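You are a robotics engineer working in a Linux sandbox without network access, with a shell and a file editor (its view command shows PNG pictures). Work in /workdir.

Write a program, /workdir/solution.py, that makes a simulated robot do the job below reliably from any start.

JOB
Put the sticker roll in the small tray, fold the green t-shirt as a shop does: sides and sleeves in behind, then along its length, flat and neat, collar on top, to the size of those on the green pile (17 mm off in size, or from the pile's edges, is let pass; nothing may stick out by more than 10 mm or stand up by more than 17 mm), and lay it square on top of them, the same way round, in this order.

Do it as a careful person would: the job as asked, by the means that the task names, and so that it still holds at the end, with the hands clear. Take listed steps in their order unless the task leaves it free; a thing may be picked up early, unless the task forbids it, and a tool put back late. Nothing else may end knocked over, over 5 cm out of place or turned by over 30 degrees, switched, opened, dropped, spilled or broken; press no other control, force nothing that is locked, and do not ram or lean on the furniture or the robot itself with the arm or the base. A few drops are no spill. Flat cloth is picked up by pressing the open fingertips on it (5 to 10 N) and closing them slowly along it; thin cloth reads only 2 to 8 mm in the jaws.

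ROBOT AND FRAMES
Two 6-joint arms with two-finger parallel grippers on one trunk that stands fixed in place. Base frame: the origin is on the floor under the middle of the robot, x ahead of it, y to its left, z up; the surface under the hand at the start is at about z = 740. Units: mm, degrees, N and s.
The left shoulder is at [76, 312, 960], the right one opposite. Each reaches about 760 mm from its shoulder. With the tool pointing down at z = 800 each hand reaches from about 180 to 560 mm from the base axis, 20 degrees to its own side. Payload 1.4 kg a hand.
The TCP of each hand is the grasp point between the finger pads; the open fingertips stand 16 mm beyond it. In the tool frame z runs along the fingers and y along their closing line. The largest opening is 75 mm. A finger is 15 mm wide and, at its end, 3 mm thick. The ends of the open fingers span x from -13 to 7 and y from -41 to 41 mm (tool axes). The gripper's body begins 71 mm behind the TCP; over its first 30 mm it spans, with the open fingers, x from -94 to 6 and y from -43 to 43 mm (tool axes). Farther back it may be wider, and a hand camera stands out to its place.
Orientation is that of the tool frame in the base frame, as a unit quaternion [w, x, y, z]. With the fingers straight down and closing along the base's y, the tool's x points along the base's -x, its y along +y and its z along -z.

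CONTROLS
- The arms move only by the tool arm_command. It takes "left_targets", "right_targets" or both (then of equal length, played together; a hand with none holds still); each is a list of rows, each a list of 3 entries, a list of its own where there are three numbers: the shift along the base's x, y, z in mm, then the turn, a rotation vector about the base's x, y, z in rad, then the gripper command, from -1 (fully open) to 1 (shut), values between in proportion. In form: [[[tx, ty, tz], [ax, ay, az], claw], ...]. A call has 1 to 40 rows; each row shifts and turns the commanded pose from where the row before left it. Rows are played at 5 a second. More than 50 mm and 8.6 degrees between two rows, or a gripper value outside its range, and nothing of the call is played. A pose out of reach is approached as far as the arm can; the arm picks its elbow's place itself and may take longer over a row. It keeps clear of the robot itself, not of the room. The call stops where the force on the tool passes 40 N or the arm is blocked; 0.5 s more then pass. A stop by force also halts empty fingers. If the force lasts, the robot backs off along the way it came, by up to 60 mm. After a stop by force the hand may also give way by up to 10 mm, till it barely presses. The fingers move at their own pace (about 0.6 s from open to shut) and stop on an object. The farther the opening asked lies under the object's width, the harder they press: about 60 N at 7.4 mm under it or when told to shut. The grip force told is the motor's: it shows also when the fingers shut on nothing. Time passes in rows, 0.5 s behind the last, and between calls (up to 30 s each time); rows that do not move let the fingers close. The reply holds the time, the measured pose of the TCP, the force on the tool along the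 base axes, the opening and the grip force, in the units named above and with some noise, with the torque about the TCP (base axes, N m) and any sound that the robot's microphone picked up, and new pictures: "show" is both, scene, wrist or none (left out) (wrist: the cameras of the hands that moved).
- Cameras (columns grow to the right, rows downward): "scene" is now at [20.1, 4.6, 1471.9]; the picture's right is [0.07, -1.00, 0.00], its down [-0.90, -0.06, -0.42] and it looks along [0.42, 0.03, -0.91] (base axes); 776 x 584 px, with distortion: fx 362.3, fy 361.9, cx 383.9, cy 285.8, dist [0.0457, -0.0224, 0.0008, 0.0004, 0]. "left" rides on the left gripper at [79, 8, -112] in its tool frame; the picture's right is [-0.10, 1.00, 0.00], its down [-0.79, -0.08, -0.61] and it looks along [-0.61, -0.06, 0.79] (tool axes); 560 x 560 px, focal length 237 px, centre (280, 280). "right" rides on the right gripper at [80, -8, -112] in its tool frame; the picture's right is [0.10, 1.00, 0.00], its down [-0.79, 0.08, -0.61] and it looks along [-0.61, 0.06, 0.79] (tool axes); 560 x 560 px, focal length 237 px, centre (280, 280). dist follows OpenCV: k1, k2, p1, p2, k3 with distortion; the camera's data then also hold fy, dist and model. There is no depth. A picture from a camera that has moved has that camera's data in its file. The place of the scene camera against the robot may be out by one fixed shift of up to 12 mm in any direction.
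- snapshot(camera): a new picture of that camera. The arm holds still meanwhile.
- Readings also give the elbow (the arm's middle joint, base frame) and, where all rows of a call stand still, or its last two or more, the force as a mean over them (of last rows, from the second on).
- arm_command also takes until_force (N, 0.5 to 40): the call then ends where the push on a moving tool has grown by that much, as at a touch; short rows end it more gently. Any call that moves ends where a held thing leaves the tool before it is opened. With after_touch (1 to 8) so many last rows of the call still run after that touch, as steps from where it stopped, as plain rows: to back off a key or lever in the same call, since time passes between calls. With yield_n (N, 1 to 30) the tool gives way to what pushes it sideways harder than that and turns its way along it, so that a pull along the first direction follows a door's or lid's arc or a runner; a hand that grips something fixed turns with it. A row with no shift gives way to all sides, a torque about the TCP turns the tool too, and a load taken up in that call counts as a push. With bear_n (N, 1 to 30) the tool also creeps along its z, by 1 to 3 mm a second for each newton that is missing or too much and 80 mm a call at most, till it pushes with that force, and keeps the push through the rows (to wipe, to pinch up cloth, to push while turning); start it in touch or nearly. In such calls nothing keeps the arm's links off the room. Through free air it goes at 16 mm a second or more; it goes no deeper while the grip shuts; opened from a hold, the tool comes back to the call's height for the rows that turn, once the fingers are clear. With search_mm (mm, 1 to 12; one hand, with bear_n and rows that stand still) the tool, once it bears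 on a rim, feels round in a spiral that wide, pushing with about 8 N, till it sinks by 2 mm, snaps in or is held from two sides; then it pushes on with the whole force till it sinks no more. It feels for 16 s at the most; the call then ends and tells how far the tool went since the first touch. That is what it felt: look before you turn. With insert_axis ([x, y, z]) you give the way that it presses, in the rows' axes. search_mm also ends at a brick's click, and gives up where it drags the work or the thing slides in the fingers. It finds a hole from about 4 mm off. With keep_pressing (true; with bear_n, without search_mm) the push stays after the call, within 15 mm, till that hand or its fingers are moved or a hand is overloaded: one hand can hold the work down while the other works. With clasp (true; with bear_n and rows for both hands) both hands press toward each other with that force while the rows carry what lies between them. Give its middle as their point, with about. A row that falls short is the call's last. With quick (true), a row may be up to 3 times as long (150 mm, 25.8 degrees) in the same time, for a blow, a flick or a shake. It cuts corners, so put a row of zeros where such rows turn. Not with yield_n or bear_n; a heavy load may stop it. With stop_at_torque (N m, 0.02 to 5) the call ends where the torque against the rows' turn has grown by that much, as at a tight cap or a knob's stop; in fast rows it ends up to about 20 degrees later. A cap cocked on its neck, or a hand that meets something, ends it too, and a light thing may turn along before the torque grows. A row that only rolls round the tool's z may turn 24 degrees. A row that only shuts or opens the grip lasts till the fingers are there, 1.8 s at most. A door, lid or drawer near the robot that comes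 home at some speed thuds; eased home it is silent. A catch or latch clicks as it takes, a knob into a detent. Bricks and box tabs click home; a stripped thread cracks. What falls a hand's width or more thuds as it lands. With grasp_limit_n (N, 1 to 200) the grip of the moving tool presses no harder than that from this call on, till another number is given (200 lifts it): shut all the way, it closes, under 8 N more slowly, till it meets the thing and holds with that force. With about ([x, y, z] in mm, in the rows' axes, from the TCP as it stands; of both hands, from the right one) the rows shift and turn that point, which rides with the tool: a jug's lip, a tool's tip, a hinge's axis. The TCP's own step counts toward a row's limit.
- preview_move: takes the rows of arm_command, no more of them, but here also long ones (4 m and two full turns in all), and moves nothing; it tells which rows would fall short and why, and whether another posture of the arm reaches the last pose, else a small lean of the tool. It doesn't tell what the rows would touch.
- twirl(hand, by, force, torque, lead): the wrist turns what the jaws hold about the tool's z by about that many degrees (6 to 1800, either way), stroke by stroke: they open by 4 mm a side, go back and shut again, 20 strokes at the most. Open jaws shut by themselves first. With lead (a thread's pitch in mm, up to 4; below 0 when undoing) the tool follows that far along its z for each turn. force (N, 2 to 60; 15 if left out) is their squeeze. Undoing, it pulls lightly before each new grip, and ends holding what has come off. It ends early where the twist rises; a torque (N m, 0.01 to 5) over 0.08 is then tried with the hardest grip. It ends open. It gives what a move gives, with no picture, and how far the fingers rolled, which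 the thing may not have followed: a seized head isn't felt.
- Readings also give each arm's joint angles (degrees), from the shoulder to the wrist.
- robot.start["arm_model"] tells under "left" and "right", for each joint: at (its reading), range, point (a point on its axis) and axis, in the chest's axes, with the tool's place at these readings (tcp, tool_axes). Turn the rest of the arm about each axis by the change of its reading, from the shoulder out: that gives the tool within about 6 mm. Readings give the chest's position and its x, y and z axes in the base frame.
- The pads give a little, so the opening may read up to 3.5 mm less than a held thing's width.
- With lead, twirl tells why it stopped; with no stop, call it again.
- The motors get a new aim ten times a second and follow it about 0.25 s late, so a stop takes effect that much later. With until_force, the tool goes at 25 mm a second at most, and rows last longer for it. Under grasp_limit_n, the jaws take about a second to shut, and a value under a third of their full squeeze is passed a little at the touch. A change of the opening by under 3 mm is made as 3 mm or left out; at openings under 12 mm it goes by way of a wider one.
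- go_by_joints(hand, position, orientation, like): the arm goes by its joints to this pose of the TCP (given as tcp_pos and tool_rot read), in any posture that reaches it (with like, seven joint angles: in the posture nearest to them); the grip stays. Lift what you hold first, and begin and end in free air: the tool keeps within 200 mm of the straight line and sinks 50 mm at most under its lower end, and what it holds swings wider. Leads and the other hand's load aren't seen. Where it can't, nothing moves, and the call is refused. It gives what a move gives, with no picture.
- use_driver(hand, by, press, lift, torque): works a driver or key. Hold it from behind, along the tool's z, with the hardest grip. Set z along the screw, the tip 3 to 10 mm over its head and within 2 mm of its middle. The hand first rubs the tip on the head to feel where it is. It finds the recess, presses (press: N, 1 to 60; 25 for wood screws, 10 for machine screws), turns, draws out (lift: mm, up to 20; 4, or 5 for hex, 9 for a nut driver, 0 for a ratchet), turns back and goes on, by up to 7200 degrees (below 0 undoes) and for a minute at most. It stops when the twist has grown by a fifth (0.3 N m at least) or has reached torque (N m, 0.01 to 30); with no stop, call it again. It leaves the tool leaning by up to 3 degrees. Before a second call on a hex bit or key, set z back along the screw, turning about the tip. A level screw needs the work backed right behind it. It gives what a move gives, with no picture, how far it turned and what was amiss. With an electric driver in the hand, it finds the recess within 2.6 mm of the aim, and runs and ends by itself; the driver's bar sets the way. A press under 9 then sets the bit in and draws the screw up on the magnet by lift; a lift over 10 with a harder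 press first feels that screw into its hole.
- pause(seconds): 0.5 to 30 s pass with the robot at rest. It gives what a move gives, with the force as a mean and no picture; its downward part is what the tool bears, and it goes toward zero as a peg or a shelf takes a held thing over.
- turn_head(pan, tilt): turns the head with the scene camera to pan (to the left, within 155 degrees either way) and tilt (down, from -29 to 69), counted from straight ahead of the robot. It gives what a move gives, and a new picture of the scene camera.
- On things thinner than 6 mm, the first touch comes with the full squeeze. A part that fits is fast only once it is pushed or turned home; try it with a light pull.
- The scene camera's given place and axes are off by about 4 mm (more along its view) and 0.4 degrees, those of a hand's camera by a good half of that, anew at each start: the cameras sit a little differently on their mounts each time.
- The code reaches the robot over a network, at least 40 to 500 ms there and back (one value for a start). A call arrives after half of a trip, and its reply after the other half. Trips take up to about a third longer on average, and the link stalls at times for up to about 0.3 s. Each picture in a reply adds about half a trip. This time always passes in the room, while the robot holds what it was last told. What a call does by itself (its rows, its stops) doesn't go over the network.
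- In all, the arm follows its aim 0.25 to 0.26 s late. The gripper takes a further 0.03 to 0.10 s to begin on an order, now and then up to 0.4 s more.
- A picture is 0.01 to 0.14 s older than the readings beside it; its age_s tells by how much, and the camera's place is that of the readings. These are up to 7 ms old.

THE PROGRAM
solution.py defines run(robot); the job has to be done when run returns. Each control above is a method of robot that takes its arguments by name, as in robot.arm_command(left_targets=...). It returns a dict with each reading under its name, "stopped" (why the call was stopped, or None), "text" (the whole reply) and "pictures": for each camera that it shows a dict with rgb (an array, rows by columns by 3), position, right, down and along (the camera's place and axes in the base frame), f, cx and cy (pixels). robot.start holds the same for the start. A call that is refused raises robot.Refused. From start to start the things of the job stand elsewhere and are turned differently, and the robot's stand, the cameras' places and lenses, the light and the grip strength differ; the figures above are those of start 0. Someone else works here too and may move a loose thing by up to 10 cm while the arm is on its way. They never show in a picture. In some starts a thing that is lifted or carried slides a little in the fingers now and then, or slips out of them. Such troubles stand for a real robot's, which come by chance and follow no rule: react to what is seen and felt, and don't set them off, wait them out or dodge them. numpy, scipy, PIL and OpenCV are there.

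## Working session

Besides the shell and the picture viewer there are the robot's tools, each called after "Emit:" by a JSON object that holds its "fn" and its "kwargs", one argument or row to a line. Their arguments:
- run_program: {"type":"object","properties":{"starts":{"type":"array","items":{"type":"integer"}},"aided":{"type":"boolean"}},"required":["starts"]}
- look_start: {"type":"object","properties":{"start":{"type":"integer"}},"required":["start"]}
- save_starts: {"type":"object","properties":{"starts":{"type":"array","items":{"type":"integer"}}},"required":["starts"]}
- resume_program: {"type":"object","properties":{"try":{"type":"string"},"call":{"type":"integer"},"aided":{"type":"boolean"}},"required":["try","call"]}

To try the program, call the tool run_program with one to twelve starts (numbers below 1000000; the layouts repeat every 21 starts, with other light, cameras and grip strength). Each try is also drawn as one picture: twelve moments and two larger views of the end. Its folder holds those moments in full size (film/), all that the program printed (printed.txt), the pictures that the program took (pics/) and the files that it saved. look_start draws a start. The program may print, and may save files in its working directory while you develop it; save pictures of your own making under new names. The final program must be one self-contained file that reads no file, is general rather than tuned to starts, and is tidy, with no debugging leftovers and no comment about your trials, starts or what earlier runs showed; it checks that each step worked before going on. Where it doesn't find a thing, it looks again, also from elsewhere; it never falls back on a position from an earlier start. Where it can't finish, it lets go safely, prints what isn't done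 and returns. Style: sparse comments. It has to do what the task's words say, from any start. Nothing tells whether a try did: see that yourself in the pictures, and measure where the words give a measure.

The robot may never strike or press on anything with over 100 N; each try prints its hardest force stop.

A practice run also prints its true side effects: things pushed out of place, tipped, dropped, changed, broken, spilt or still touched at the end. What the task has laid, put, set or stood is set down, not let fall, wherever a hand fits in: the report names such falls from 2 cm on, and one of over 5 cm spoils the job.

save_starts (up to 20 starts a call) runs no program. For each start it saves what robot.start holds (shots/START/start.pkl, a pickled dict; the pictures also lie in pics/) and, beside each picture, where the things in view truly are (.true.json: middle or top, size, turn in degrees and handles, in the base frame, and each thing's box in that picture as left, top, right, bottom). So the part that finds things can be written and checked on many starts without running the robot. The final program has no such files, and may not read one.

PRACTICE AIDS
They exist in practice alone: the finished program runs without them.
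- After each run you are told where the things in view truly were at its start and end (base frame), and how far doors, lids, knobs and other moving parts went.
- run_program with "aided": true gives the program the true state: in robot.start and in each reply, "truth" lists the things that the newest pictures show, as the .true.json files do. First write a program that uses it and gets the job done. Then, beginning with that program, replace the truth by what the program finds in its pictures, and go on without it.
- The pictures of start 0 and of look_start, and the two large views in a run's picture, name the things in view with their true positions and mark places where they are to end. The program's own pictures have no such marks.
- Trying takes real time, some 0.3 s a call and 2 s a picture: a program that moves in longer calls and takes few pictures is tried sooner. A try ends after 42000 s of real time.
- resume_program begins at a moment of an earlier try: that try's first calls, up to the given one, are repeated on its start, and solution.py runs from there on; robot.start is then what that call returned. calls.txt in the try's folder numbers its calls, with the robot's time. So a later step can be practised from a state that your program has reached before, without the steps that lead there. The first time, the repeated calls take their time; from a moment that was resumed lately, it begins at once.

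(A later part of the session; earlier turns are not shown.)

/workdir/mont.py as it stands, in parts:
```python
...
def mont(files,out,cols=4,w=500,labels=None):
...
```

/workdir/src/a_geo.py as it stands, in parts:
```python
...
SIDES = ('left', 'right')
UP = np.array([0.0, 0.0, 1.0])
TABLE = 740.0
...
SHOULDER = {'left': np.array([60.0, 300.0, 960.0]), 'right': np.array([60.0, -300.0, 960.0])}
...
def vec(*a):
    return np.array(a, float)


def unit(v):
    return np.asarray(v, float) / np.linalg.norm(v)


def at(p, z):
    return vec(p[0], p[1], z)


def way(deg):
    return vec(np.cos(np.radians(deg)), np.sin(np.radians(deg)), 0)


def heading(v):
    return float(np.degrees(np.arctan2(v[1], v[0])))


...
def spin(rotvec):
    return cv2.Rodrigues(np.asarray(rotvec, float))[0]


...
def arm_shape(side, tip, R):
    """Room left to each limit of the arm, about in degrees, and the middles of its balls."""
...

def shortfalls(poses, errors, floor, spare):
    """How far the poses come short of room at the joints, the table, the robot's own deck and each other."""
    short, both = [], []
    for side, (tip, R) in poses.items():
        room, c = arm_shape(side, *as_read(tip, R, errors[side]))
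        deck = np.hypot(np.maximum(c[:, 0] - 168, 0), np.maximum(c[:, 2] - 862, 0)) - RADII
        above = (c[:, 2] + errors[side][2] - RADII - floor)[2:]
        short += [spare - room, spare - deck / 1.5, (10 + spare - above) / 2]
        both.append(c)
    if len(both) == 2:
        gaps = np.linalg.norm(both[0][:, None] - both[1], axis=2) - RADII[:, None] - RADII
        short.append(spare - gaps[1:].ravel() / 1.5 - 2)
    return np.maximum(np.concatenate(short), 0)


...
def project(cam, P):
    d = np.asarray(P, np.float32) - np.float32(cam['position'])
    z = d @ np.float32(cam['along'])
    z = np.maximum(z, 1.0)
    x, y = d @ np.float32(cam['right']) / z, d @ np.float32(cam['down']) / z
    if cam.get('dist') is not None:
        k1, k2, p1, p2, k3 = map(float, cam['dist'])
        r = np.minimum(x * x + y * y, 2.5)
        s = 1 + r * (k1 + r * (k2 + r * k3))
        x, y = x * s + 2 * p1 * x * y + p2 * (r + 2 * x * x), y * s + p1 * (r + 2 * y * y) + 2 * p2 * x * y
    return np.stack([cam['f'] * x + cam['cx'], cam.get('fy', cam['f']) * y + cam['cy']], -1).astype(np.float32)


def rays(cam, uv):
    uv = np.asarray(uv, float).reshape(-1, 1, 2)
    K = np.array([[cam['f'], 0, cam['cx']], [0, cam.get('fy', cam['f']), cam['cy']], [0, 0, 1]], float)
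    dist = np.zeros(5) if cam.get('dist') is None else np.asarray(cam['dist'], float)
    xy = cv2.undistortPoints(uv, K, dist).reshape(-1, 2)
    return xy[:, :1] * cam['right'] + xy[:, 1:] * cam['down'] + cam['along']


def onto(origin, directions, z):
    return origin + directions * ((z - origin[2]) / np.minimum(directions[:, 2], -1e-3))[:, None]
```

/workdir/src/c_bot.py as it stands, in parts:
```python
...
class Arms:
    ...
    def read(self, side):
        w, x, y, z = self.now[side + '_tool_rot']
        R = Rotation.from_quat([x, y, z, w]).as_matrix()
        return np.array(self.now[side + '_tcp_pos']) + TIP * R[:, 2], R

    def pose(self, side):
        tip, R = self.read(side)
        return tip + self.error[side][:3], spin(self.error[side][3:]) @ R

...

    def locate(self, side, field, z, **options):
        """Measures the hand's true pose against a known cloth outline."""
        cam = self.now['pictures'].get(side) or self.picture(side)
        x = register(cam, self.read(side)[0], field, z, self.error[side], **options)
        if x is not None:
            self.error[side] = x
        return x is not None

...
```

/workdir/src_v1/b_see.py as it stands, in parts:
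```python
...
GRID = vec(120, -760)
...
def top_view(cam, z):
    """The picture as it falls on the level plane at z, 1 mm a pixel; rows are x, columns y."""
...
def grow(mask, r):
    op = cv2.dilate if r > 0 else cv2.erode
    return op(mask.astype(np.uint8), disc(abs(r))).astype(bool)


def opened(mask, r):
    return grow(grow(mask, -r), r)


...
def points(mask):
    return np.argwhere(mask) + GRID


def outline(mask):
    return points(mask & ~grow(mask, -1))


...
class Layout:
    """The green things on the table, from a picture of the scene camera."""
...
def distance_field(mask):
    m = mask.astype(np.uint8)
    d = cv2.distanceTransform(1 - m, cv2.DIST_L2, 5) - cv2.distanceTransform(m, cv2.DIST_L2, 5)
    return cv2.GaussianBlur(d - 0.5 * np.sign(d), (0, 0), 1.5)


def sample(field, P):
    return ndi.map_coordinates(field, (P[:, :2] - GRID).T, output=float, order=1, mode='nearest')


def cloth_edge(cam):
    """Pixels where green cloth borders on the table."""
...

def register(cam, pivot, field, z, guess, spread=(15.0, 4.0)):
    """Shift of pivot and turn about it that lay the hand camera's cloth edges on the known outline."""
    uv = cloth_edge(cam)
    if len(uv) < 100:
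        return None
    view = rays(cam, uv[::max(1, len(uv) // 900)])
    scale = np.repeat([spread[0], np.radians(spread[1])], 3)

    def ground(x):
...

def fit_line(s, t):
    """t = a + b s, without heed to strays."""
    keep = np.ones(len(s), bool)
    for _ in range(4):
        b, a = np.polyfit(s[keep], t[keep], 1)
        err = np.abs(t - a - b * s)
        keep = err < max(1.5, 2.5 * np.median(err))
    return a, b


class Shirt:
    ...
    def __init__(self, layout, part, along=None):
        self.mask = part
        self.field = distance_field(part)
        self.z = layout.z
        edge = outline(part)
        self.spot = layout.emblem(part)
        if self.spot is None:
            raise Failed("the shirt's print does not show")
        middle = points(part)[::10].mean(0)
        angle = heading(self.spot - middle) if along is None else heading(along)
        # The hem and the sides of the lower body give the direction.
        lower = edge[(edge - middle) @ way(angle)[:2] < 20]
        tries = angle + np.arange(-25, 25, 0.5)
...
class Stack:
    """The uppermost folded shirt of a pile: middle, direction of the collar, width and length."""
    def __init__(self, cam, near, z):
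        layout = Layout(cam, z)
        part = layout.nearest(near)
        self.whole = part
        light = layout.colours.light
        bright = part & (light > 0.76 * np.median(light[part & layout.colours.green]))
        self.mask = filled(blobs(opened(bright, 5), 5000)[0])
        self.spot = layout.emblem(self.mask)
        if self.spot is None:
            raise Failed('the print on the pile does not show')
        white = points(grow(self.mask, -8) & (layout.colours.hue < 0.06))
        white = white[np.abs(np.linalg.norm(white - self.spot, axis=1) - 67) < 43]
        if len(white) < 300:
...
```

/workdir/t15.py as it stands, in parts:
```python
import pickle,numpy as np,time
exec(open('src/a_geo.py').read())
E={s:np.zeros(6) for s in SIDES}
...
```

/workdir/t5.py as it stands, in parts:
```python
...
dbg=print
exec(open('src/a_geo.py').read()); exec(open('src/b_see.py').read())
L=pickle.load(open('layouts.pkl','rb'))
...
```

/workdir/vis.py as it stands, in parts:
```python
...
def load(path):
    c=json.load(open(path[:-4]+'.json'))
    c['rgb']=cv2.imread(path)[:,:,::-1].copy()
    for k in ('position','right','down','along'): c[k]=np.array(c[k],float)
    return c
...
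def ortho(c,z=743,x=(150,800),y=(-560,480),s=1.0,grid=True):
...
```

View /workdir/pics/m.png

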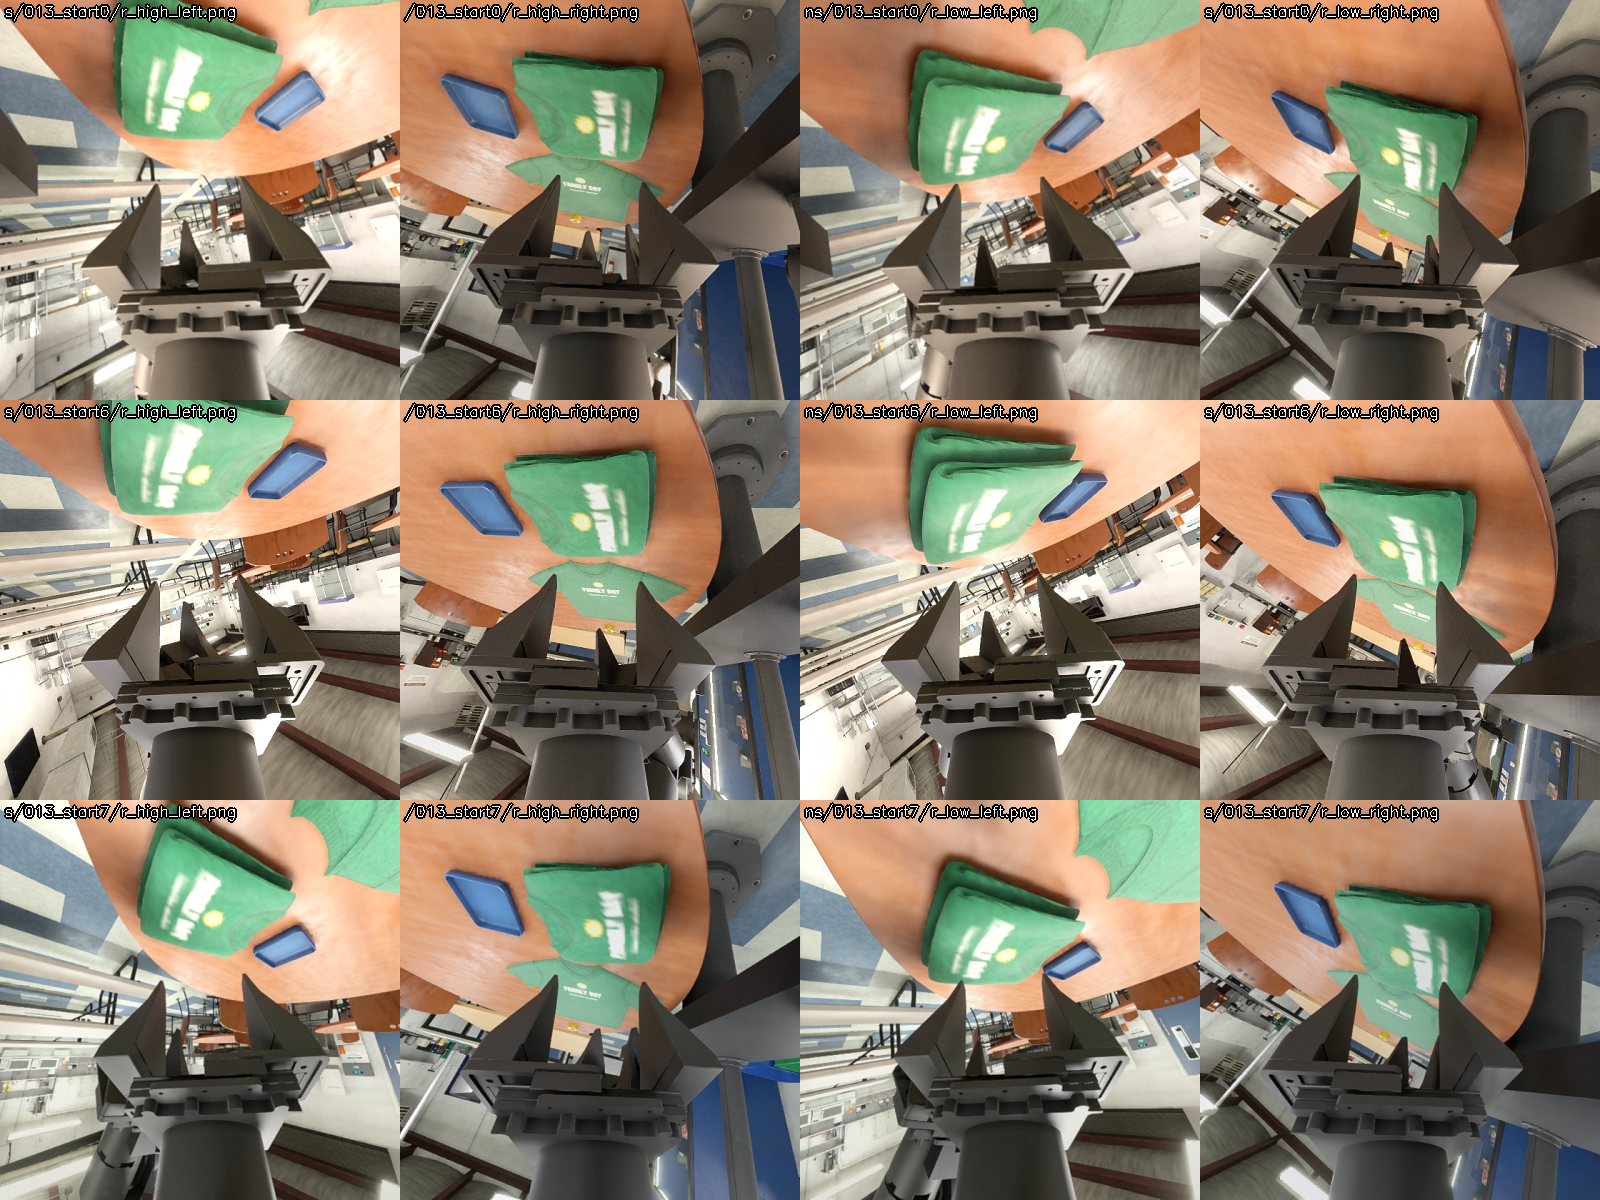

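```bash
cd /workdir && python3 - <<'EOF'
s=open('src/b_see.py').read()
a=s.index('def register'); b=s.index('def fit_line')
new='''def moved(cam, pivot, x):
    R = spin(x[3:])
    return dict(cam, position=pivot + x[:3] + R @ (cam['position'] - pivot), **{k: R @ cam[k] for k in ('right', 'down', 'along')})


def standard(values):
    return (values - values.mean()) / (values.std() + 1e-6)


class Landmark:
    """The outline of a cloth and its print, for a hand camera to find its own place by."""

    def __init__(self, cam, part, z_edge=None, z_print=None, thick=False):
        self.z_edge, self.thick = z_edge, thick
        self.field = None if z_edge is None else distance_field(part)
        self.points = None
        if z_print is not None:
            self.red = top_view(cam, z_print)[..., 0].astype(np.float32)
            inner = grow(part, -12)
            ink = inner & (self.red > np.median(self.red[inner]) + 50)
            near = grow(ink, 14) & inner
            self.cells = np.argwhere(near[::3, ::3]) * 3
            self.points = np.c_[self.cells + GRID, np.full(len(self.cells), z_print)]

    def edge_term(self, cam, pivot, x, gate, uv):
        view = rays(cam, uv)

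        def ground(x):
            eye = moved(cam, pivot, x)['position']
            P = onto(eye, view @ spin(x[3:]).T, self.z_edge)
            return P, P - eye

        P, sight = ground(x)
        far = np.linalg.norm(sight, axis=1)
        weight = 1 / np.maximum(1, (far / 220) ** 2)
        use = (np.abs(sample(self.field, P)) < gate * np.maximum(1, far / 300)) & (far < 480)
        if self.thick:
            # Seen across the cloth, a thick edge hides the table behind it.
            use &= sample(self.field, P + 4 * sight / -sight[:, 2:]) - sample(self.field, P) < 1.5
        return lambda x: (sample(self.field, ground(x)[0]) * weight)[use]

    def print_term(self, cam, pivot, x, gate):
        here = moved(cam, pivot, x)
        blur = gate / 2.5
        distance = np.linalg.norm(self.points.mean(0) - here['position'])
        rgb = cam['rgb'].astype(np.float32)
        red = cv2.GaussianBlur(rgb[..., 0], (0, 0), 0.8 * math.hypot(blur, 1.5) * cam['f'] / distance)
        free = ~grow(opened((np.ptp(rgb, axis=2) < 0.25 * rgb.max(2) + 8) & (rgb.max(2) < 130), 3), 8)
        free[:6], free[-6:], free[:, :6], free[:, -6:] = False, False, False, False
        use = ndi.map_coordinates(free, project(here, self.points).T[::-1], order=0)
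        if use.sum() < 0.4 * len(use):
            return lambda x: np.zeros(0)
        known = standard(cv2.GaussianBlur(self.red, (0, 0), blur)[tuple(self.cells[use].T)])
        return lambda x: blur * (standard(ndi.map_coordinates(
            red, project(moved(cam, pivot, x), self.points[use]).T[::-1], output=float, order=1, mode='nearest')) - known)

    def register(self, cam, pivot, guess):
        """Shift of pivot and turn about it that bring the hand camera's picture onto the landmark."""
        scale = np.repeat([12.0, np.radians(3.5)], 3)
        uv = [] if self.field is None else cloth_edge(cam)
        x = np.array(guess, float)
        for gate in (28, 12, 5):
            terms = [self.edge_term(cam, pivot, x, gate, uv[::max(1, len(uv) // 900)])] if len(uv) > 100 else []
            terms += [] if self.points is None else [self.print_term(cam, pivot, x, gate)]
            if sum(len(term(x)) for term in terms) < 100:
                return None
            x = (least_squares(lambda y: np.concatenate([term((y - 10) * scale) for term in terms] + [0.5 * gate * (y - 10 - guess / scale)]),
                               x / scale + 10, diff_step=1e-3, loss='cauchy', f_scale=gate / 4, max_nfev=20).x - 10) * scale
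        misfit = np.median(np.abs(np.concatenate([term(x) for term in terms])))
        dbg('  register', x[:3].round(1), np.degrees(x[3:]).round(1), 'n', [len(term(x)) for term in terms], 'misfit %.2f' % misfit)
        return x if misfit < 1.3 and np.linalg.norm(x[:3]) < 35 and np.linalg.norm(x[3:]) < 0.17 else None


'''
s=s[:a]+new+s[b:]
s=s.replace('''        self.field = distance_field(part)
        self.z = layout.z
''','''        self.cam = layout.cam
''').replace("        self.whole = part\n","        self.whole, self.cam = part, cam\n")
open('src/b_see.py','w').write(s)
s=open('src/a_geo.py').read()
s=s.replace('''    d = np.asarray(P, np.float32) - np.float32(cam['position'])
    z = d @ np.float32(cam['along'])
    z = np.maximum(z, 1.0)
''','''    d = np.asarray(P, np.float32) - np.float32(cam['position'])
    z = np.maximum(d @ np.float32(cam['along']), 1.0)
''')
open('src/a_geo.py','w').write(s)
s=open('src/c_bot.py').read()
s=s.replace('''    def locate(self, side, field, z, **options):
        """Measures the hand's true pose against a known cloth outline."""''','''    def locate(self, side, landmark):
        """Measures the hand's true pose."""''').replace("register(cam, self.read(side)[0], field, z, self.error[side], **options)","landmark.register(cam, self.read(side)[0], self.error[side])")
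open('src/c_bot.py','w').write(s)
EOF
cat > off.py <<'EOF'
import sys,time,glob,os
from vis import load,ortho
from mont import mont
VERB=[1]
def dbg(*a):
    if VERB[0]: print(*a)
for f in ('a_geo','b_see'): exec(open('/workdir/src/%s.py'%f).read())
def tip_of(cam,side):
    sg=1 if side=='left' else -1
    A=np.stack([unit([-0.10*sg,1,0]),unit([-0.79,-0.08*sg,-0.61]),unit([-0.61,-0.06*sg,0.79])],1)
    u,_,vt=np.linalg.svd(np.stack([cam['right'],cam['down'],cam['along']],1)@A.T); R=u@vt
    return cam['position']-R@vec(79.5,8*sg,-128),R
EOF
cat > t16.py <<'EOF'
from off import *
ims=[]
for d in sorted(glob.glob('runs/013_start*')):
    cam=load(d+'/map0.png'); L=Layout(cam); pile=Stack(cam,points(L.parts[1]).mean(0),778)
    print(d,pile.middle.round(),round(heading(pile.u),1))
    lm=Landmark(cam,pile.mask,None,781)
    m=pile.middle
    row=[ortho(cam,781,(m[0]-140,m[0]+140),(m[1]-130,m[1]+130),1,True)]
    for s in SIDES:
        g=np.zeros(6)
        for n in ('high','low'):
            c=load(d+'/r_%s_%s.png'%(n,s)); tip,_=tip_of(c,s); t=time.time()
            x=lm.register(c,tip,np.zeros(6))
            row.append(ortho(moved(c,tip,x if x is not None else g),781,(m[0]-140,m[0]+140),(m[1]-130,m[1]+130),1,True))
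    ims+=row
print(time.time()-t)
mont(ims[:20],'pics/m.png',5,300)
EOF
python3 t16.py
```

```text
runs/013_start0 [ 395. -289.  778.] 2.8
  register [ 5.   1.2 -0.6] [1.  0.7 0. ] n [1521] misfit 0.32
  register [ 3.7  5.3 -2.4] [ 0.4 -0.4  0.1] n [1521] misfit 0.31
  register [-8.1 22.1  2.5] [-6.9 -0.6 -0.2] n [1521] misfit 0.22
  register [-2.9 16.4 -1.9] [-4.8 -0.5 -0.8] n [1466] misfit 0.26
runs/013_start1 [ 419. -366.  778.] 6.8
  register [-3.9  1.6  9.7] [1.2 0.6 2.7] n [1263] misfit 0.27
  register [-5.5 10.8  7.1] [-1.5 -0.1  1.3] n [1504] misfit 0.42
  register [-12.   30.4   2. ] [-6.7 -5.5  0.5] n [1504] misfit 0.27
  register [ 5.8  3.5 11.8] [0.3 2.5 3.5] n [1389] misfit 0.39
runs/013_start17 [ 386. -303.  778.] -18.5
  register [ 0.  -7.6 10.4] [ 0.2 -1.7  2.1] n [1521] misfit 0.20
  register [ 0.5 -2.8 11.2] [-1.3 -1.2  1.5] n [1406] misfit 0.23
  register [-0.4 12.4  7.3] [-6.2 -2.6 -0.7] n [1521] misfit 0.22
  register [2.3 6.  6.2] [-4.1 -2.2 -0.7] n [1521] misfit 0.25
runs/013_start3 [ 397. -260.  778.] 4.1
  register [-8.6 -8.3  5.5] [-0.2 -0.6  0.6] n [1526] misfit 0.35
  register [-11.7  -6.    3.1] [-1.1 -2.   0.3] n [1480] misfit 0.41
  register [-18.1   6.3   0.5] [-2.8 -6.2  0.3] n [1526] misfit 0.40
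  register [-10.8   0.6  -2.7] [ 0.4 -5.9  1.9] n [1526] misfit 0.48
runs/013_start6 [ 444. -356.  778.] 6.5
  register [ 1.2 -5.8  4. ] [ 4.8 -3.8 -0.2] n [1523] misfit 0.29
  register [1.2 1.  5.1] [ 3.6 -3.9 -1. ] n [1523] misfit 0.40
  register [-16.3  19.2   0. ] [-4.6 -1.9 -1.6] n [1523] misfit 0.30
  register [-0.2 -6.2  4.8] [2.7 4.9 1.9] n [1474] misfit 0.34
runs/013_start7 [ 426. -244.  778.] 20.6
  register [5.9 3.1 3.6] [0.8 2.7 1.8] n [1522] misfit 0.31
  register [2.8 7.2 1.1] [-0.7  1.5  1.4] n [1491] misfit 0.41
  register [-14.   21.6  -3.7] [-5.  -1.  -2.1] n [1522] misfit 0.34
  register [10.   2.7 -5.2] [1.  6.9 0.7] n [1354] misfit 0.45
0.2175149917602539
```

View /workdir/pics/m.png

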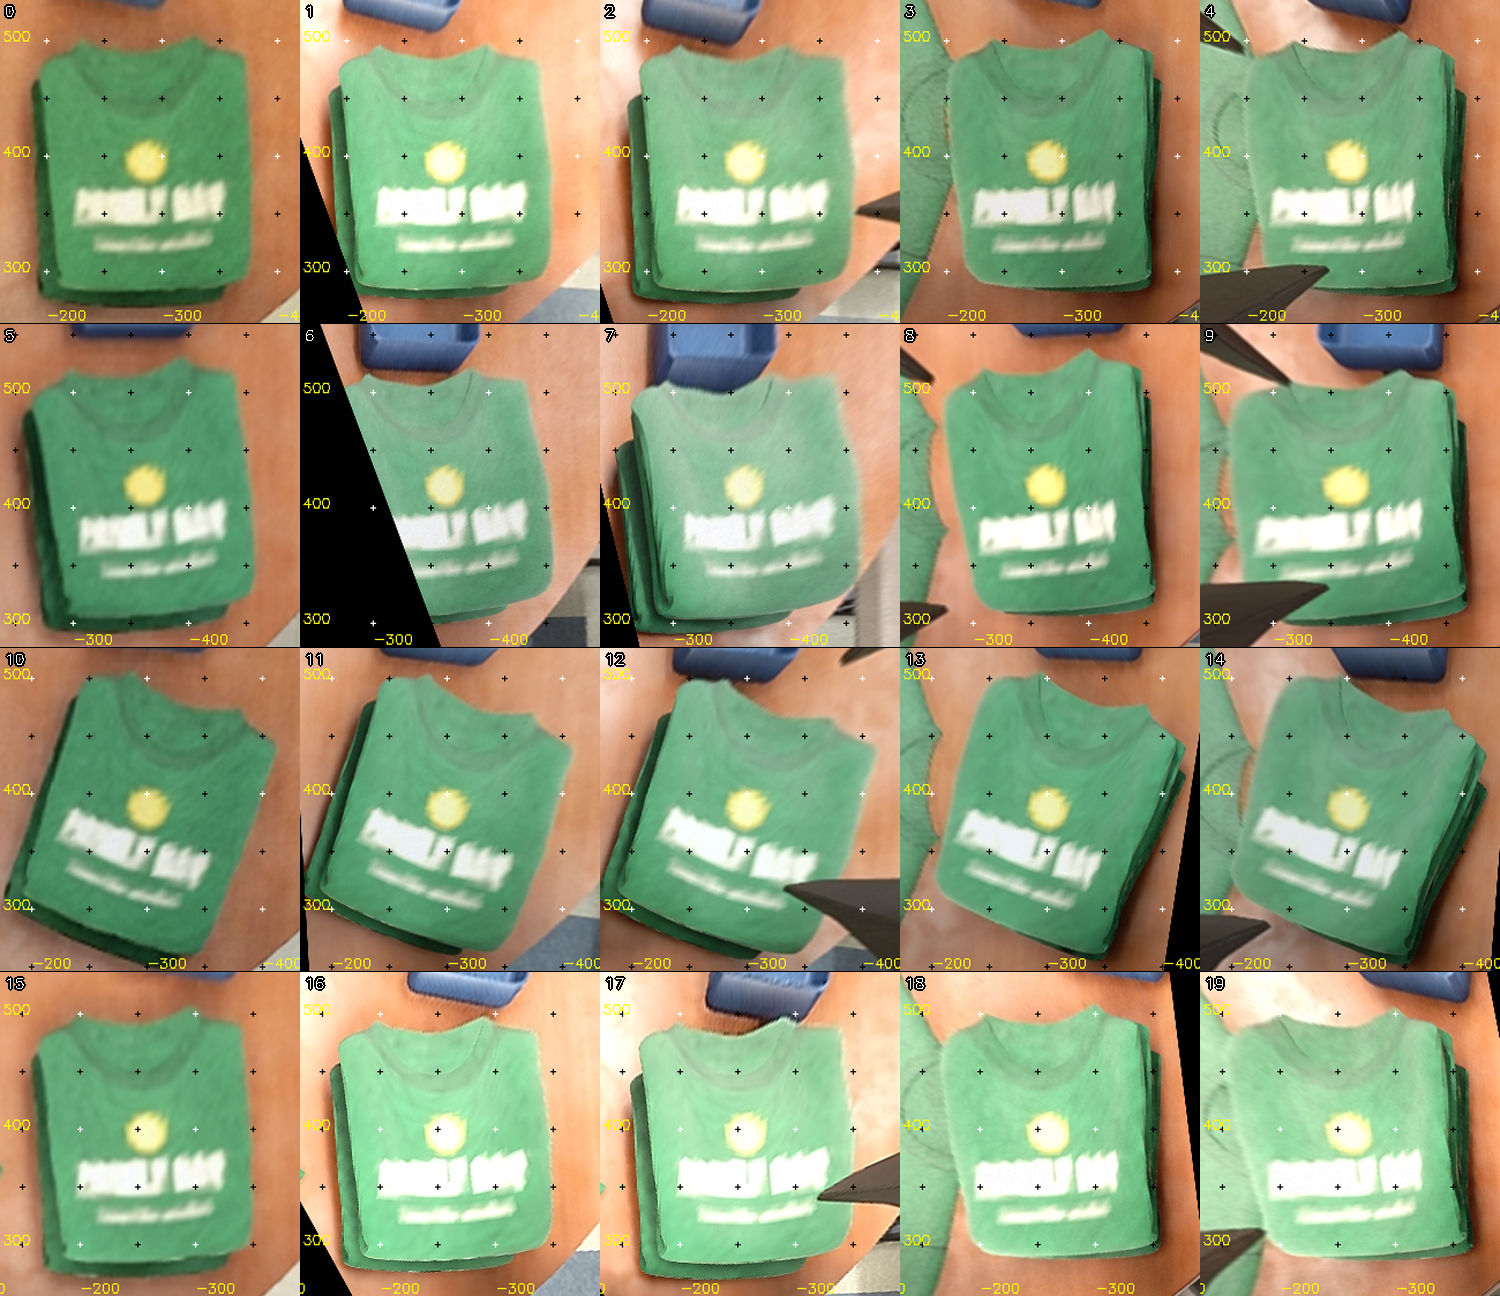

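```bash
cd /workdir && cat > t17.py <<'EOF'
from off import *
import pickle
VERB[0]=0
out=[]
for d in sorted(glob.glob('runs/013_start*')):
    cam=load(d+'/map0.png'); L=Layout(cam)
    lm=Landmark(cam,L.parts[0],743,743)
    for s in SIDES:
        g=np.zeros(6)
        for n in 'a_look50 a_look24 a_top a_down a_free b_look50 b_look24 b_top b_down b_free r_high r_low c_look90 c_look45 c_hang c_over c_half c_down c_free'.split():
            c=load(d+'/%s_%s.png'%(n,s)); tip,R=tip_of(c,s)
            x=lm.register(c,tip,np.zeros(6))
            if x is not None:
                uv=cloth_edge(c); uv=uv[::max(1,len(uv)//900)]
                T=[lm.edge_term(c,tip,x,5,uv),lm.print_term(c,tip,x,5)]
                f=lambda y:np.concatenate([t(y) for t in T])
                sc=np.repeat([1,np.radians(.3)],3); J=np.stack([(f(x+e*sc)-f(x-e*sc))/2/sc[i] for i,e in enumerate(np.eye(6))],1)
                H=J.T@J/40
                out.append((d,s,n,tip,R,x,H))
                sd=np.sqrt(np.diag(np.linalg.inv(H+1e-9*np.eye(6))))
                if d.endswith('t0'): print(s,n,tip.round(),x[:3].round(1),np.degrees(x[3:]).round(1),'sd',sd[:3].round(1),np.degrees(sd[3:]).round(1),[len(t(x)) for t in T])
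pickle.dump(out,open('reg.pkl','wb'))
EOF
python3 t17.py
```

```text
left a_look50 [355. 256. 796.] [ 5.1  6.5 -0.4] [-1.7 -0.9  0.4] sd [4.9 2.1 5. ] [1.  1.7 0.6] [627, 0]
left a_look24 [351. 250. 771.] [6.1 6.9 0.6] [-1.9 -0.3  0.3] sd [4.1 1.6 4.5] [1.3 1.6 0.5] [599, 0]
left a_top [ 536.  275. 1007.] [0.1 6.  1.2] [-1.  -1.7 -0.2] sd [56.6 28.7 24.6] [6.6 9.6 1.7] [459, 0]
left a_down [301. 235. 777.] [2.3 7.1 6.4] [-1.6  0.2 -0.1] sd [ 3.6  3.  16.6] [0.9 2.7 0.6] [463, 0]
left a_free [286. 235. 819.] [ 2.9  5.2 -2.3] [-1.4 -1.2  0.2] sd [ 2.4  3.1 16.4] [1.5 2.5 0.5] [449, 0]
left b_look50 [466. 264. 800.] [-1.1  9.1 -2.9] [-1.8 -2.4  0.8] sd [5.  0.7 0.8] [0.8 1.3 0.5] [795, 0]
left b_look24 [467. 263. 772.] [-1.1  9.2 -3.4] [-1.7 -2.5  1. ] sd [4.  0.5 0.7] [0.6 1.1 0.5] [843, 0]
left b_top [324. 238. 929.] [ 1.6  6.7 -6.7] [-1.8 -2.2  0.7] sd [8.8 6.1 9.9] [2.2 2.2 0.5] [613, 0]
left b_down [459. 259. 783.] [-3.1  6.4 -5.5] [-1.9 -3.3  1. ] sd [4.  0.5 0.9] [0.6 1.1 0.4] [825, 0]
left b_free [464. 258. 826.] [-1.5 10.7 -6.7] [-5.  -2.8  0.9] sd [3.7 0.5 1.2] [0.3 1.  0.4] [695, 1215]
left r_high [ 327. -239.  940.] [-0.1  2.3 -0.8] [ 0.8 -0.1 -0.1] sd [303.9 706.4 463.6] [167.6  24.5  36.6] [108, 0]
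left r_low [ 320. -236.  880.] [ 3.4  6.3 -3.7] [ 0.2  0.  -0.2] sd [16.1 26.  34.2] [13.1  7.8  2.2] [269, 0]
left c_look90 [473.  81. 842.] [ 4.7  3.9 -3.3] [-1.6 -1.   1.1] sd [1.4 1.  0.9] [0.3 0.5 0.4] [683, 1382]
left c_look45 [468.  87. 795.] [ 1.9  2.9 -3.6] [-1.7 -0.9  1.3] sd [1.3 1.  0.8] [0.2 0.4 0.5] [467, 1142]
left c_hang [ 471.   89. 1026.] [ 4.6 -4.6 -0.3] [-0.3 -0.7  0.2] sd [8.2 6.5 2.4] [1.2 1.5 0.6] [521, 1608]
left c_down [ 299. -230.  836.] [ 0.7  7.2 -3.9] [ 0.4 -0.1  0.2] sd [50.3 23.6 51. ] [14.5  5.1  2.6] [185, 0]
left c_free [ 289. -221.  869.] [ 0.8  5.6 -5.4] [ 0.4  0.1 -0.1] sd [20.4 31.4 29.2] [14.4  4.   1.3] [262, 0]
right a_look50 [ 360. -101.  800.] [ 8.6  2.5 -1.2] [-3.3 -1.6  1.5] sd [1.4 0.9 1.4] [0.8 0.4 0.3] [658, 834]
right a_look24 [ 353. -103.  774.] [ 7.8  3.7 -1.6] [-3.4 -1.7  1.8] sd [1.4 0.6 1.2] [0.7 0.4 0.3] [592, 775]
right a_top [ 596.  -76. 1019.] [ 3.6  4.7 -8.1] [-2.2  0.2 -0.1] sd [6.4 8.5 3.5] [1.8 1.2 0.8] [385, 1608]
right a_down [ 366. -115.  782.] [10.3  2.6  0. ] [-3.4 -1.4  0.3] sd [1.1 0.5 1.1] [0.5 0.2 0.3] [707, 993]
right a_free [ 350. -122.  824.] [ 8.9  2.8 -0.5] [-3.5 -1.4  0.3] sd [1.6 1.1 1.8] [0.8 0.3 0.4] [588, 1087]
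right b_look50 [529. -87. 804.] [ 4.4  7.  -3.3] [-4.2 -0.7  1.2] sd [1.1 0.7 1.2] [0.7 0.2 0.3] [791, 987]
right b_look24 [528. -90. 774.] [ 2.9  8.6 -3.9] [-3.9 -0.7  1.3] sd [1.  0.5 1. ] [0.6 0.2 0.3] [799, 777]
right b_top [ 385. -120.  929.] [ 8.3  3.  -3.3] [-3.5 -0.6  1.7] sd [2.9 4.2 4.1] [1.5 0.6 0.5] [652, 1515]
right b_down [521. -93. 789.] [ 3.1  8.7 -3.8] [-4.3 -0.5  1.7] sd [1.  0.5 0.9] [0.5 0.2 0.3] [896, 968]
right b_free [524. -97. 824.] [ 2.9  9.6 -4.7] [-4.4 -0.3  1.7] sd [1.1 0.8 1.2] [0.6 0.2 0.3] [883, 1256]
right r_high [ 331. -373.  939.] [0.6 0.9 9.7] [-3.6  1.8  1.4] sd [6.8 6.5 5.4] [0.3 0.7 0.8] [44, 1478]
right r_low [ 324. -377.  875.] [0.5 6.2 1.7] [-3.   1.7  0.4] sd [5.6 7.2 4.8] [0.4 0.5 0.6] [17, 1608]
right c_look90 [342.  59. 845.] [ 6.2  2.9 -4.4] [-3.3 -2.1 -0. ] sd [0.5 1.1 0.8] [0.2 0.3 0.3] [736, 1608]
right c_look45 [340.  67. 801.] [ 9.2  0.2 -4.9] [-3.  -2.2 -0. ] sd [0.5 0.7 0.6] [0.2 0.2 0.2] [684, 1371]
right c_hang [ 333.   68. 1030.] [22.   8.3  1.8] [-4.1  1.6 -0.1] sd [4.9 5.4 3.2] [0.9 0.9 0.9] [164, 1387]
right c_over [ 512. -352. 1039.] [19.2 12.   4.5] [-3.7  2.5  2.1] sd [6.7 6.3 6.1] [0.3 0.8 0.8] [0, 1608]
right c_half [ 384. -359.  954.] [6.  5.7 4.7] [-3.4  2.   1.1] sd [6.3 5.9 4.9] [0.4 0.7 0.8] [61, 1608]
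right c_down [ 298. -365.  831.] [-5.3 11.5 -1.8] [-2.8  1.3 -0.4] sd [7.5 8.5 5.2] [0.5 0.6 0.8] [20, 1207]
```

```bash
cd /workdir && cat > t18.py <<'EOF'
from off import *
import pickle
D=pickle.load(open('reg.pkl','rb'))
def jac(side,tip,R):
    room,c=arm_shape(side,tip,R); W,K=c[5],c[8]; back=unit(c[9]-K); E=K+252.2*back
    e=unit(at(W-SHOULDER[side],0)); n=np.cross(UP,e); f=unit(W-K); S=SHOULDER[side]+20*e
    ax=[(UP,SHOULDER[side]),(n,S),(n,E),(n,K),(np.cross(n,f),W),(R[:,2],W)]
    J=np.array([np.r_[np.cross(a,tip-p),a] for a,p in ax]).T
    masses=[((S+E)/2,1.2),((E+K)/2,1.0),(W,0.8),(W+70*R[:,2]+20*R[:,0],0.7)]
    first=[0,0,1,2,3,3]
    tau=np.array([sum(a@np.cross(q-p,-UP*9.8e-3*m) for q,m in masses[first[j]:]) for j,(a,p) in enumerate(ax)])
    return J,tau
def design(side,tip,R,mode):
    J,tau=jac(side,tip,R)
    A=[J*np.radians(1), np.eye(6)[:,:3], np.r_[R,np.zeros((3,3))], np.r_[np.zeros((3,3)),R]*np.radians(1)]
    sd=[2,2,2,2,2,2]+[6,6,3]+[1.5]*3+[.3]*3
    if mode: A.append((J*np.radians(tau))[:,1:5]); sd+=[.2,.3,1,1]
    return np.concatenate(A,1),np.array(sd)
floor=np.diag(np.repeat([1.2,np.radians(.3)],3)**2)
for mode in (0,1):
  res={}
  for d in sorted({r[0] for r in D}):
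    for s in SIDES:
        rows=[r for r in D if r[0]==d and r[1]==s]
        def fit(names):
            A,sd=design(s,*rows[0][3:5],mode); N=np.diag(1/sd**2); b=np.zeros(len(sd))
            for _,_,n,tip,R,x,H in rows:
                if names is None or n in names:
                    A,_=design(s,tip,R,mode); Wt=np.linalg.inv(np.linalg.inv(H+1e-9*np.eye(6))+floor); N=N+A.T@Wt@A; b=b+A.T@Wt@x
            return np.linalg.solve(N,b)
        q=fit(None); qa=fit(('a_look50','a_look24','b_look50','b_look24'))
        if mode: print(d[-7:],s[0],q[:9].round(1),q[15:].round(2))
        for _,_,n,tip,R,x,H in rows:
            A=design(s,tip,R,mode)[0]; sd=np.sqrt(np.diag(np.linalg.inv(H+1e-9*np.eye(6))))
            if sd[:3].max()<8: res.setdefault((s,n),[]).append(np.r_[(x-A@q)[:3],(x-A@qa)[:3],np.degrees(x-A@qa)[3:]])
  print('mode',mode)
  for k,v in res.items():
      v=np.array(v)
      if len(v)>3 and k[1] in('a_look24','a_down','b_look24','b_down','c_look45','c_look90','r_low','c_half','b_top'): print('  ',k[0][0],k[1].ljust(9),len(v),'all rms',np.sqrt((v[:,:3]**2).mean(0)).round(1),'| pred mean',v[:,3:6].mean(0).round(1),'sd',v[:,3:6].std(0).round(1),'deg',np.sqrt((v[:,6:]**2).mean(0)).round(1))
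EOF
python3 t18.py
```

```text
mode 0
   l a_look24  6 all rms [1.8 0.8 2.3] | pred mean [2.4 1.1 2.5] sd [0.5 0.2 0.7] deg [0.5 0.8 0.3]
   l b_look24  6 all rms [3.4 0.8 1.4] | pred mean [-1.3 -0.6 -0.4] sd [2.2 0.8 1.4] deg [0.2 0.7 0.4]
   l b_down    6 all rms [2.9 1.8 1.1] | pred mean [ 1.1 -2.6 -2.3] sd [3.1 0.5 1.1] deg [0.3 0.7 0.5]
   l c_look90  6 all rms [1.  1.  0.8] | pred mean [ 2.  -1.8 -2.1] sd [2.5 2.4 1.2] deg [0.5 0.4 0.4]
   l c_look45  6 all rms [2.2 2.  1.6] | pred mean [ 0.5 -3.3 -1.2] sd [3.7 2.9 1.8] deg [0.9 0.9 0.6]
   r a_look24  5 all rms [0.7 0.8 1.5] | pred mean [ 0.   0.4 -0.9] sd [0.6 0.6 0.9] deg [0.4 0.4 0.3]
   r a_down    6 all rms [2.1 2.2 0.9] | pred mean [ 3.3 -1.6 -1.8] sd [3.1 0.7 2. ] deg [0.8 0.5 0.6]
   r b_look24  5 all rms [1.4 1.  1.3] | pred mean [-0.   0.7  0.5] sd [0.9 0.9 0.8] deg [0.7 0.1 0.1]
   r b_top     5 all rms [2.2 2.1 1.2] | pred mean [ 1.7 -0.3  0. ] sd [0.8 1.6 1.9] deg [0.5 0.4 0.2]
   r b_down    6 all rms [1.8 1.3 1.1] | pred mean [-1.5  2.3  0.5] sd [1.1 0.7 1.4] deg [1.2 0.2 0.3]
   r r_low     6 all rms [ 5.6  3.2 10.8] | pred mean [-0.1  3.7 11.5] sd [6.2 3.1 2.6] deg [0.4 1.  0.9]
   r c_look90  6 all rms [1.4 1.2 2.6] | pred mean [ 3.6 -2.2 -3.5] sd [4.9 2.6 1.1] deg [1.2 0.6 0.3]
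   r c_look45  6 all rms [1.8 1.2 2.8] | pred mean [ 5.6 -3.  -3.8] sd [3.7 1.9 0.8] deg [1.1 0.6 0.5]
   l a_down    5 all rms [1.7 2.3 5.4] | pred mean [ 0.5  0.2 -1.9] sd [1.7 2.7 3.8] deg [0.7 1.  0.3]
_start0 l [ 1.  -1.2  0.5 -1.8  1.5  0.7 -2.9  4.6  0.5] [ 0.09  0.09  0.62 -0.9 ]
_start0 r [ 1.3 -1.   0.6  1.1  3.2 -0.4  9.5  8.2 -0.7] [ 0.09 -0.09  0.58 -1.46]
_start1 l [-0.1 -1.5  1.2 -2.  -0.8 -1.7 -3.6  9.6  2.3] [ 0.06 -0.01  0.48  0.03]
_start1 r [ 0.5 -1.   0.6 -0.6  1.1 -2.5  2.  10.2 -1.4] [ 0.05  0.02  0.49 -1.9 ]
start17 l [-0.8 -1.   0.8 -1.8 -2.2 -2.1  1.4  0.9  3.8] [ 0.06 -0.16  0.82 -0.03]
start17 r [ 0.3 -0.2  1.  -1.2  1.3 -0.8  3.6  0.5  1.4] [ 0.05 -0.22  0.42 -1.18]
_start3 l [-0.6 -2.   0.7 -1.9 -0.9 -0.8 -6.3 -0.9  0.3] [ 0.13 -0.    0.7   0.35]
_start3 r [ -0.1  -1.4   1.4  -1.8   0.3  -1.4 -11.6   1.3  -0.6] [ 0.1  -0.2   0.79 -1.53]
_start6 l [-1.4 -0.4  0.3 -0.6 -2.6  2.6  4.3 -2.9  3.4] [ 0.05 -0.08  0.55 -0.67]
_start6 r [-0.3 -1.2  1.2  2.2  1.1 -0.9  7.   1.1 -3.7] [ 0.07 -0.19  0.66 -1.94]
_start7 l [ 0.1 -1.6  0.7  0.2  0.5 -2.2 10.  -0.4  1.1] [0.09 0.03 0.71 0.38]
_start7 r [ 0.8 -1.   0.6  4.2  2.4  0.3 17.7 -0.7 -2.4] [ 0.16 -0.3   0.5  -2.13]
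mode 1
   l a_look24  6 all rms [1.9 1.1 1.9] | pred mean [2.  1.  2.1] sd [0.6 0.3 0.8] deg [0.5 0.8 0.3]
   l b_look24  6 all rms [3.  0.8 1.3] | pred mean [-1.4 -0.5 -0.1] sd [2.2 0.8 1.3] deg [0.3 0.7 0.3]
   l b_down    6 all rms [2.9 1.4 0.6] | pred mean [ 0.9 -2.4 -1.9] sd [3.2 0.6 1.1] deg [0.3 0.9 0.5]
   l c_look90  6 all rms [0.8 0.8 0.7] | pred mean [ 1.9 -2.  -1.5] sd [2.4 2.1 1.5] deg [0.4 0.4 0.4]
   l c_look45  6 all rms [2.2 1.9 1.7] | pred mean [ 0.4 -3.6 -0.7] sd [3.7 2.7 2.2] deg [0.8 1.  0.7]
   r a_look24  5 all rms [0.4 0.7 1.3] | pred mean [-0.1  0.4 -0.6] sd [0.6 0.5 0.8] deg [0.4 0.3 0.3]
   r a_down    6 all rms [2.2 0.7 1.3] | pred mean [ 4.  -0.7 -1.2] sd [3.1 0.9 2. ] deg [0.6 0.4 0.6]
   r b_look24  5 all rms [1.3 1.1 1.9] | pred mean [0.1 0.8 0.3] sd [0.8 0.9 0.6] deg [0.7 0.1 0.1]
   r b_top     5 all rms [2.2 2.5 1.3] | pred mean [ 1.7 -0.3  0.7] sd [0.4 1.8 2. ] deg [0.5 0.3 0.2]
   r b_down    6 all rms [1.8 0.8 1.5] | pred mean [-1.5  2.3  0.2] sd [1.1 0.7 1.4] deg [1.2 0.2 0.2]
   r r_low     6 all rms [5.8 4.3 9.9] | pred mean [ 1.   3.1 12.7] sd [6.2 2.7 3.3] deg [0.6 1.3 0.9]
   r c_look90  6 all rms [1.2 1.2 3.1] | pred mean [ 4.3 -1.1 -2.6] sd [4.7 2.9 1. ] deg [1.  0.7 0.3]
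   r c_look45  6 all rms [2.  1.2 2.8] | pred mean [ 6.2 -2.  -3.1] sd [3.6 2.6 0.6] deg [0.9 0.6 0.5]
   l a_down    5 all rms [2.2 2.6 5.6] | pred mean [-0.1 -0.1 -2.3] sd [2.  2.6 3.7] deg [0.7 1.  0.3]
```

```bash
cd /workdir && python3 - <<'EOF'
s=open('src/a_geo.py').read()
a=s.index('def shortfalls')
new='''class Calibration:
    """Estimates, from the hand cameras' views, how the fingertips truly lie against their readings:
    an offset at each joint and camera mount, and a shift, turn and scale of the scene camera's map."""

    def __init__(self):
        arm = [1.5, 1.5, 1.5, 2, 2, 2] + [2] * 3 + [0.3] * 3
        self.normal = np.diag(1 / vec(*arm, *arm, 8, 8, 3, 0.4, 0.8, 0.3, 0.3) ** 2)
        self.evidence = np.zeros(31)
        self.state = np.zeros(31)

    def design(self, side, tip, R, mount):
        balls = arm_shape(side, tip, R)[1]
        wrist, knuckle = balls[5], balls[8]
        e = unit(at(wrist - SHOULDER[side], 0))
        n = np.cross(UP, e)
        joints = [(UP, SHOULDER[side]), (n, SHOULDER[side] + 20 * e), (n, knuckle + 252.2 * unit(balls[9] - knuckle)),
                  (n, knuckle), (np.cross(n, unit(wrist - knuckle)), wrist), (R[:, 2], wrist)]
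        A, i, lever = np.zeros((6, 31)), 12 * SIDES.index(side), tip - vec(420, -50, TABLE)
        A[:, i:i + 6] = np.radians([np.r_[np.cross(axis, tip - p), axis] for axis, p in joints]).T
        if mount:
            A[:3, i + 6:i + 9], A[3:, i + 9:i + 12] = R, np.radians(R)
        A[:3, 24:27], A[:3, 28] = np.eye(3), lever / 100
        A[:, [27, 29, 30]] = np.radians([np.r_[np.cross(axis, lever), axis] for axis in (UP, way(0), way(90))]).T
        return A

    def error(self, side, tip, R, mount=False):
        return self.design(side, tip, R, mount) @ self.state

    def add(self, side, tip, R, error, information):
        A = self.design(side, tip, R, True)
        slack = np.diag(np.repeat([1.5, np.radians(0.4)], 3) ** 2)
        weight = np.linalg.inv(np.linalg.inv(information + 1e-9 * np.eye(6)) + slack)
        self.normal += A.T @ weight @ A
        self.evidence += A.T @ weight @ error
        self.state = np.linalg.solve(self.normal, self.evidence)


'''
open('src/a_geo.py','w').write(s[:a]+new+s[a:])
EOF
cat > t19.py <<'EOF'
from off import *
import pickle
VERB[0]=0
D=pickle.load(open('reg.pkl','rb'))
res={}
for d in sorted({r[0] for r in D}):
    cam=load(d+'/map0.png'); L=Layout(cam); pile=Stack(cam,points(L.parts[1]).mean(0),778)
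    ref=top_view(cam,781)[...,0].astype(np.float32); c0=(pile.middle[:2]-25*pile.u[:2]-GRID).astype(int)
    T=ref[c0[0]-60:c0[0]+60,c0[1]-72:c0[1]+72]
    for stage,names in (('ab',('a_look50','a_look24','b_look50','b_look24')),('abc',('a_look50','a_look24','b_look50','b_look24','c_look90','c_look45'))):
        C=Calibration()
        for _,s,n,tip,R,x,H in [r for r in D if r[0]==d and r[2] in names]: C.add(s,tip,R,x,H)
        for _,s,n,tip,R,x,H in [r for r in D if r[0]==d]:
            sd=np.sqrt(np.diag(np.linalg.inv(H+1e-9*np.eye(6))))
            if sd[:3].max()<6 and stage=='ab': res.setdefault((s,n),[]).append((x-C.error(s,tip,R,True))[:3])
    o=[]
    for s in SIDES:
        for n in('r_high','r_low'):
            c=load(d+'/%s_%s.png'%(n,s)); tip,R=tip_of(c,s)
            im=top_view(moved(c,tip,C.error(s,tip,R,True)),781)[...,0].astype(np.float32)[c0[0]-90:c0[0]+90,c0[1]-102:c0[1]+102]
            m=cv2.matchTemplate(im,T,cv2.TM_CCOEFF_NORMED); o.append((np.array(np.unravel_index(m.argmax(),m.shape))-30).tolist())
    print(d[-7:],C.state[24:].round(1),'print offsets Lh Ll Rh Rl',o)
for k,v in res.items():
    v=np.array(v)
    if len(v)>3: print('  ',k[0][0],k[1].ljust(9),len(v),'mean',v.mean(0).round(1),'sd',v.std(0).round(1))
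EOF
python3 t19.py
```

```text
_start0 [ 2.3 12.6  0.5  0.7 -0.2 -0.1 -0.2] print offsets Lh Ll Rh Rl [[-1, -6], [-2, -6], [-1, -6], [-3, -8]]
_start1 [-3.5 12.1  0.7  0.2 -0.3  0.  -0.4] print offsets Lh Ll Rh Rl [[0, -6], [1, -2], [0, -9], [-3, -14]]
start17 [ 2.6  1.4  1.8  0.2  0.1  0.  -0.2] print offsets Lh Ll Rh Rl [[2, -4], [4, -5], [-3, -9], [-5, -13]]
_start3 [-11.3  -0.9  -0.6   0.   -0.5   0.   -0.4] print offsets Lh Ll Rh Rl [[5, -5], [6, -6], [-1, -11], [-1, -16]]
_start6 [ 6.6  3.   0.5  0.2 -0.1  0.  -0.5] print offsets Lh Ll Rh Rl [[-13, -7], [-13, -4], [-2, -7], [-4, -13]]
_start7 [13.4  6.6  1.7  0.6 -1.3  0.  -0.2] print offsets Lh Ll Rh Rl [[7, 1], [9, 0], [-3, -7], [-4, -10]]
   l a_look50  6 mean [2.5 1.4 2.9] sd [1.  0.7 1.1]
   l a_look24  6 mean [2.4 1.2 2.8] sd [0.5 0.4 0.7]
   l b_look50  5 mean [-1.7  0.4  0.2] sd [2.2 0.3 1.6]
   l b_look24  6 mean [-1.3 -0.6 -0.8] sd [2.5 1.  1.2]
   l b_down    6 mean [ 0.8 -2.5 -3. ] sd [3.5 0.6 0.9]
   l b_free    5 mean [ 0.7 -0.7 -3.3] sd [3.2 1.5 0.7]
   l c_look90  6 mean [ 1.3 -2.9 -2.3] sd [2.3 1.8 1. ]
   l c_look45  6 mean [-0.4 -4.4 -1.6] sd [2.9 2.3 1.6]
   r a_look50  6 mean [ 1.1 -0.8 -0.9] sd [1.8 0.7 0.6]
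   r a_look24  5 mean [ 0.2  0.2 -0.9] sd [0.4 0.4 0.9]
   r a_down    6 mean [ 3.3 -1.6 -2.2] sd [3.  0.6 1.9]
   r a_free    5 mean [ 1.  -1.2 -2.2] sd [1.  1.  1.5]
   r b_look50  6 mean [-0.2 -0.2  0.2] sd [0.9 0.7 0.7]
   r b_look24  5 mean [0.1 1.  0.5] sd [0.8 1.  0.8]
   r b_top     5 mean [ 2.  -0.8  0.2] sd [0.4 1.6 1.8]
   r b_down    6 mean [-1.3  2.5  0.5] sd [1.  0.7 1.3]
   r b_free    6 mean [-1.3  3.1 -0.3] sd [1.  0.8 1.9]
   r c_look90  6 mean [ 3.2 -1.6 -3.1] sd [4.4 2.6 1.2]
   r c_look45  6 mean [ 5.  -2.3 -3.5] sd [3.1 2.2 0.8]
```

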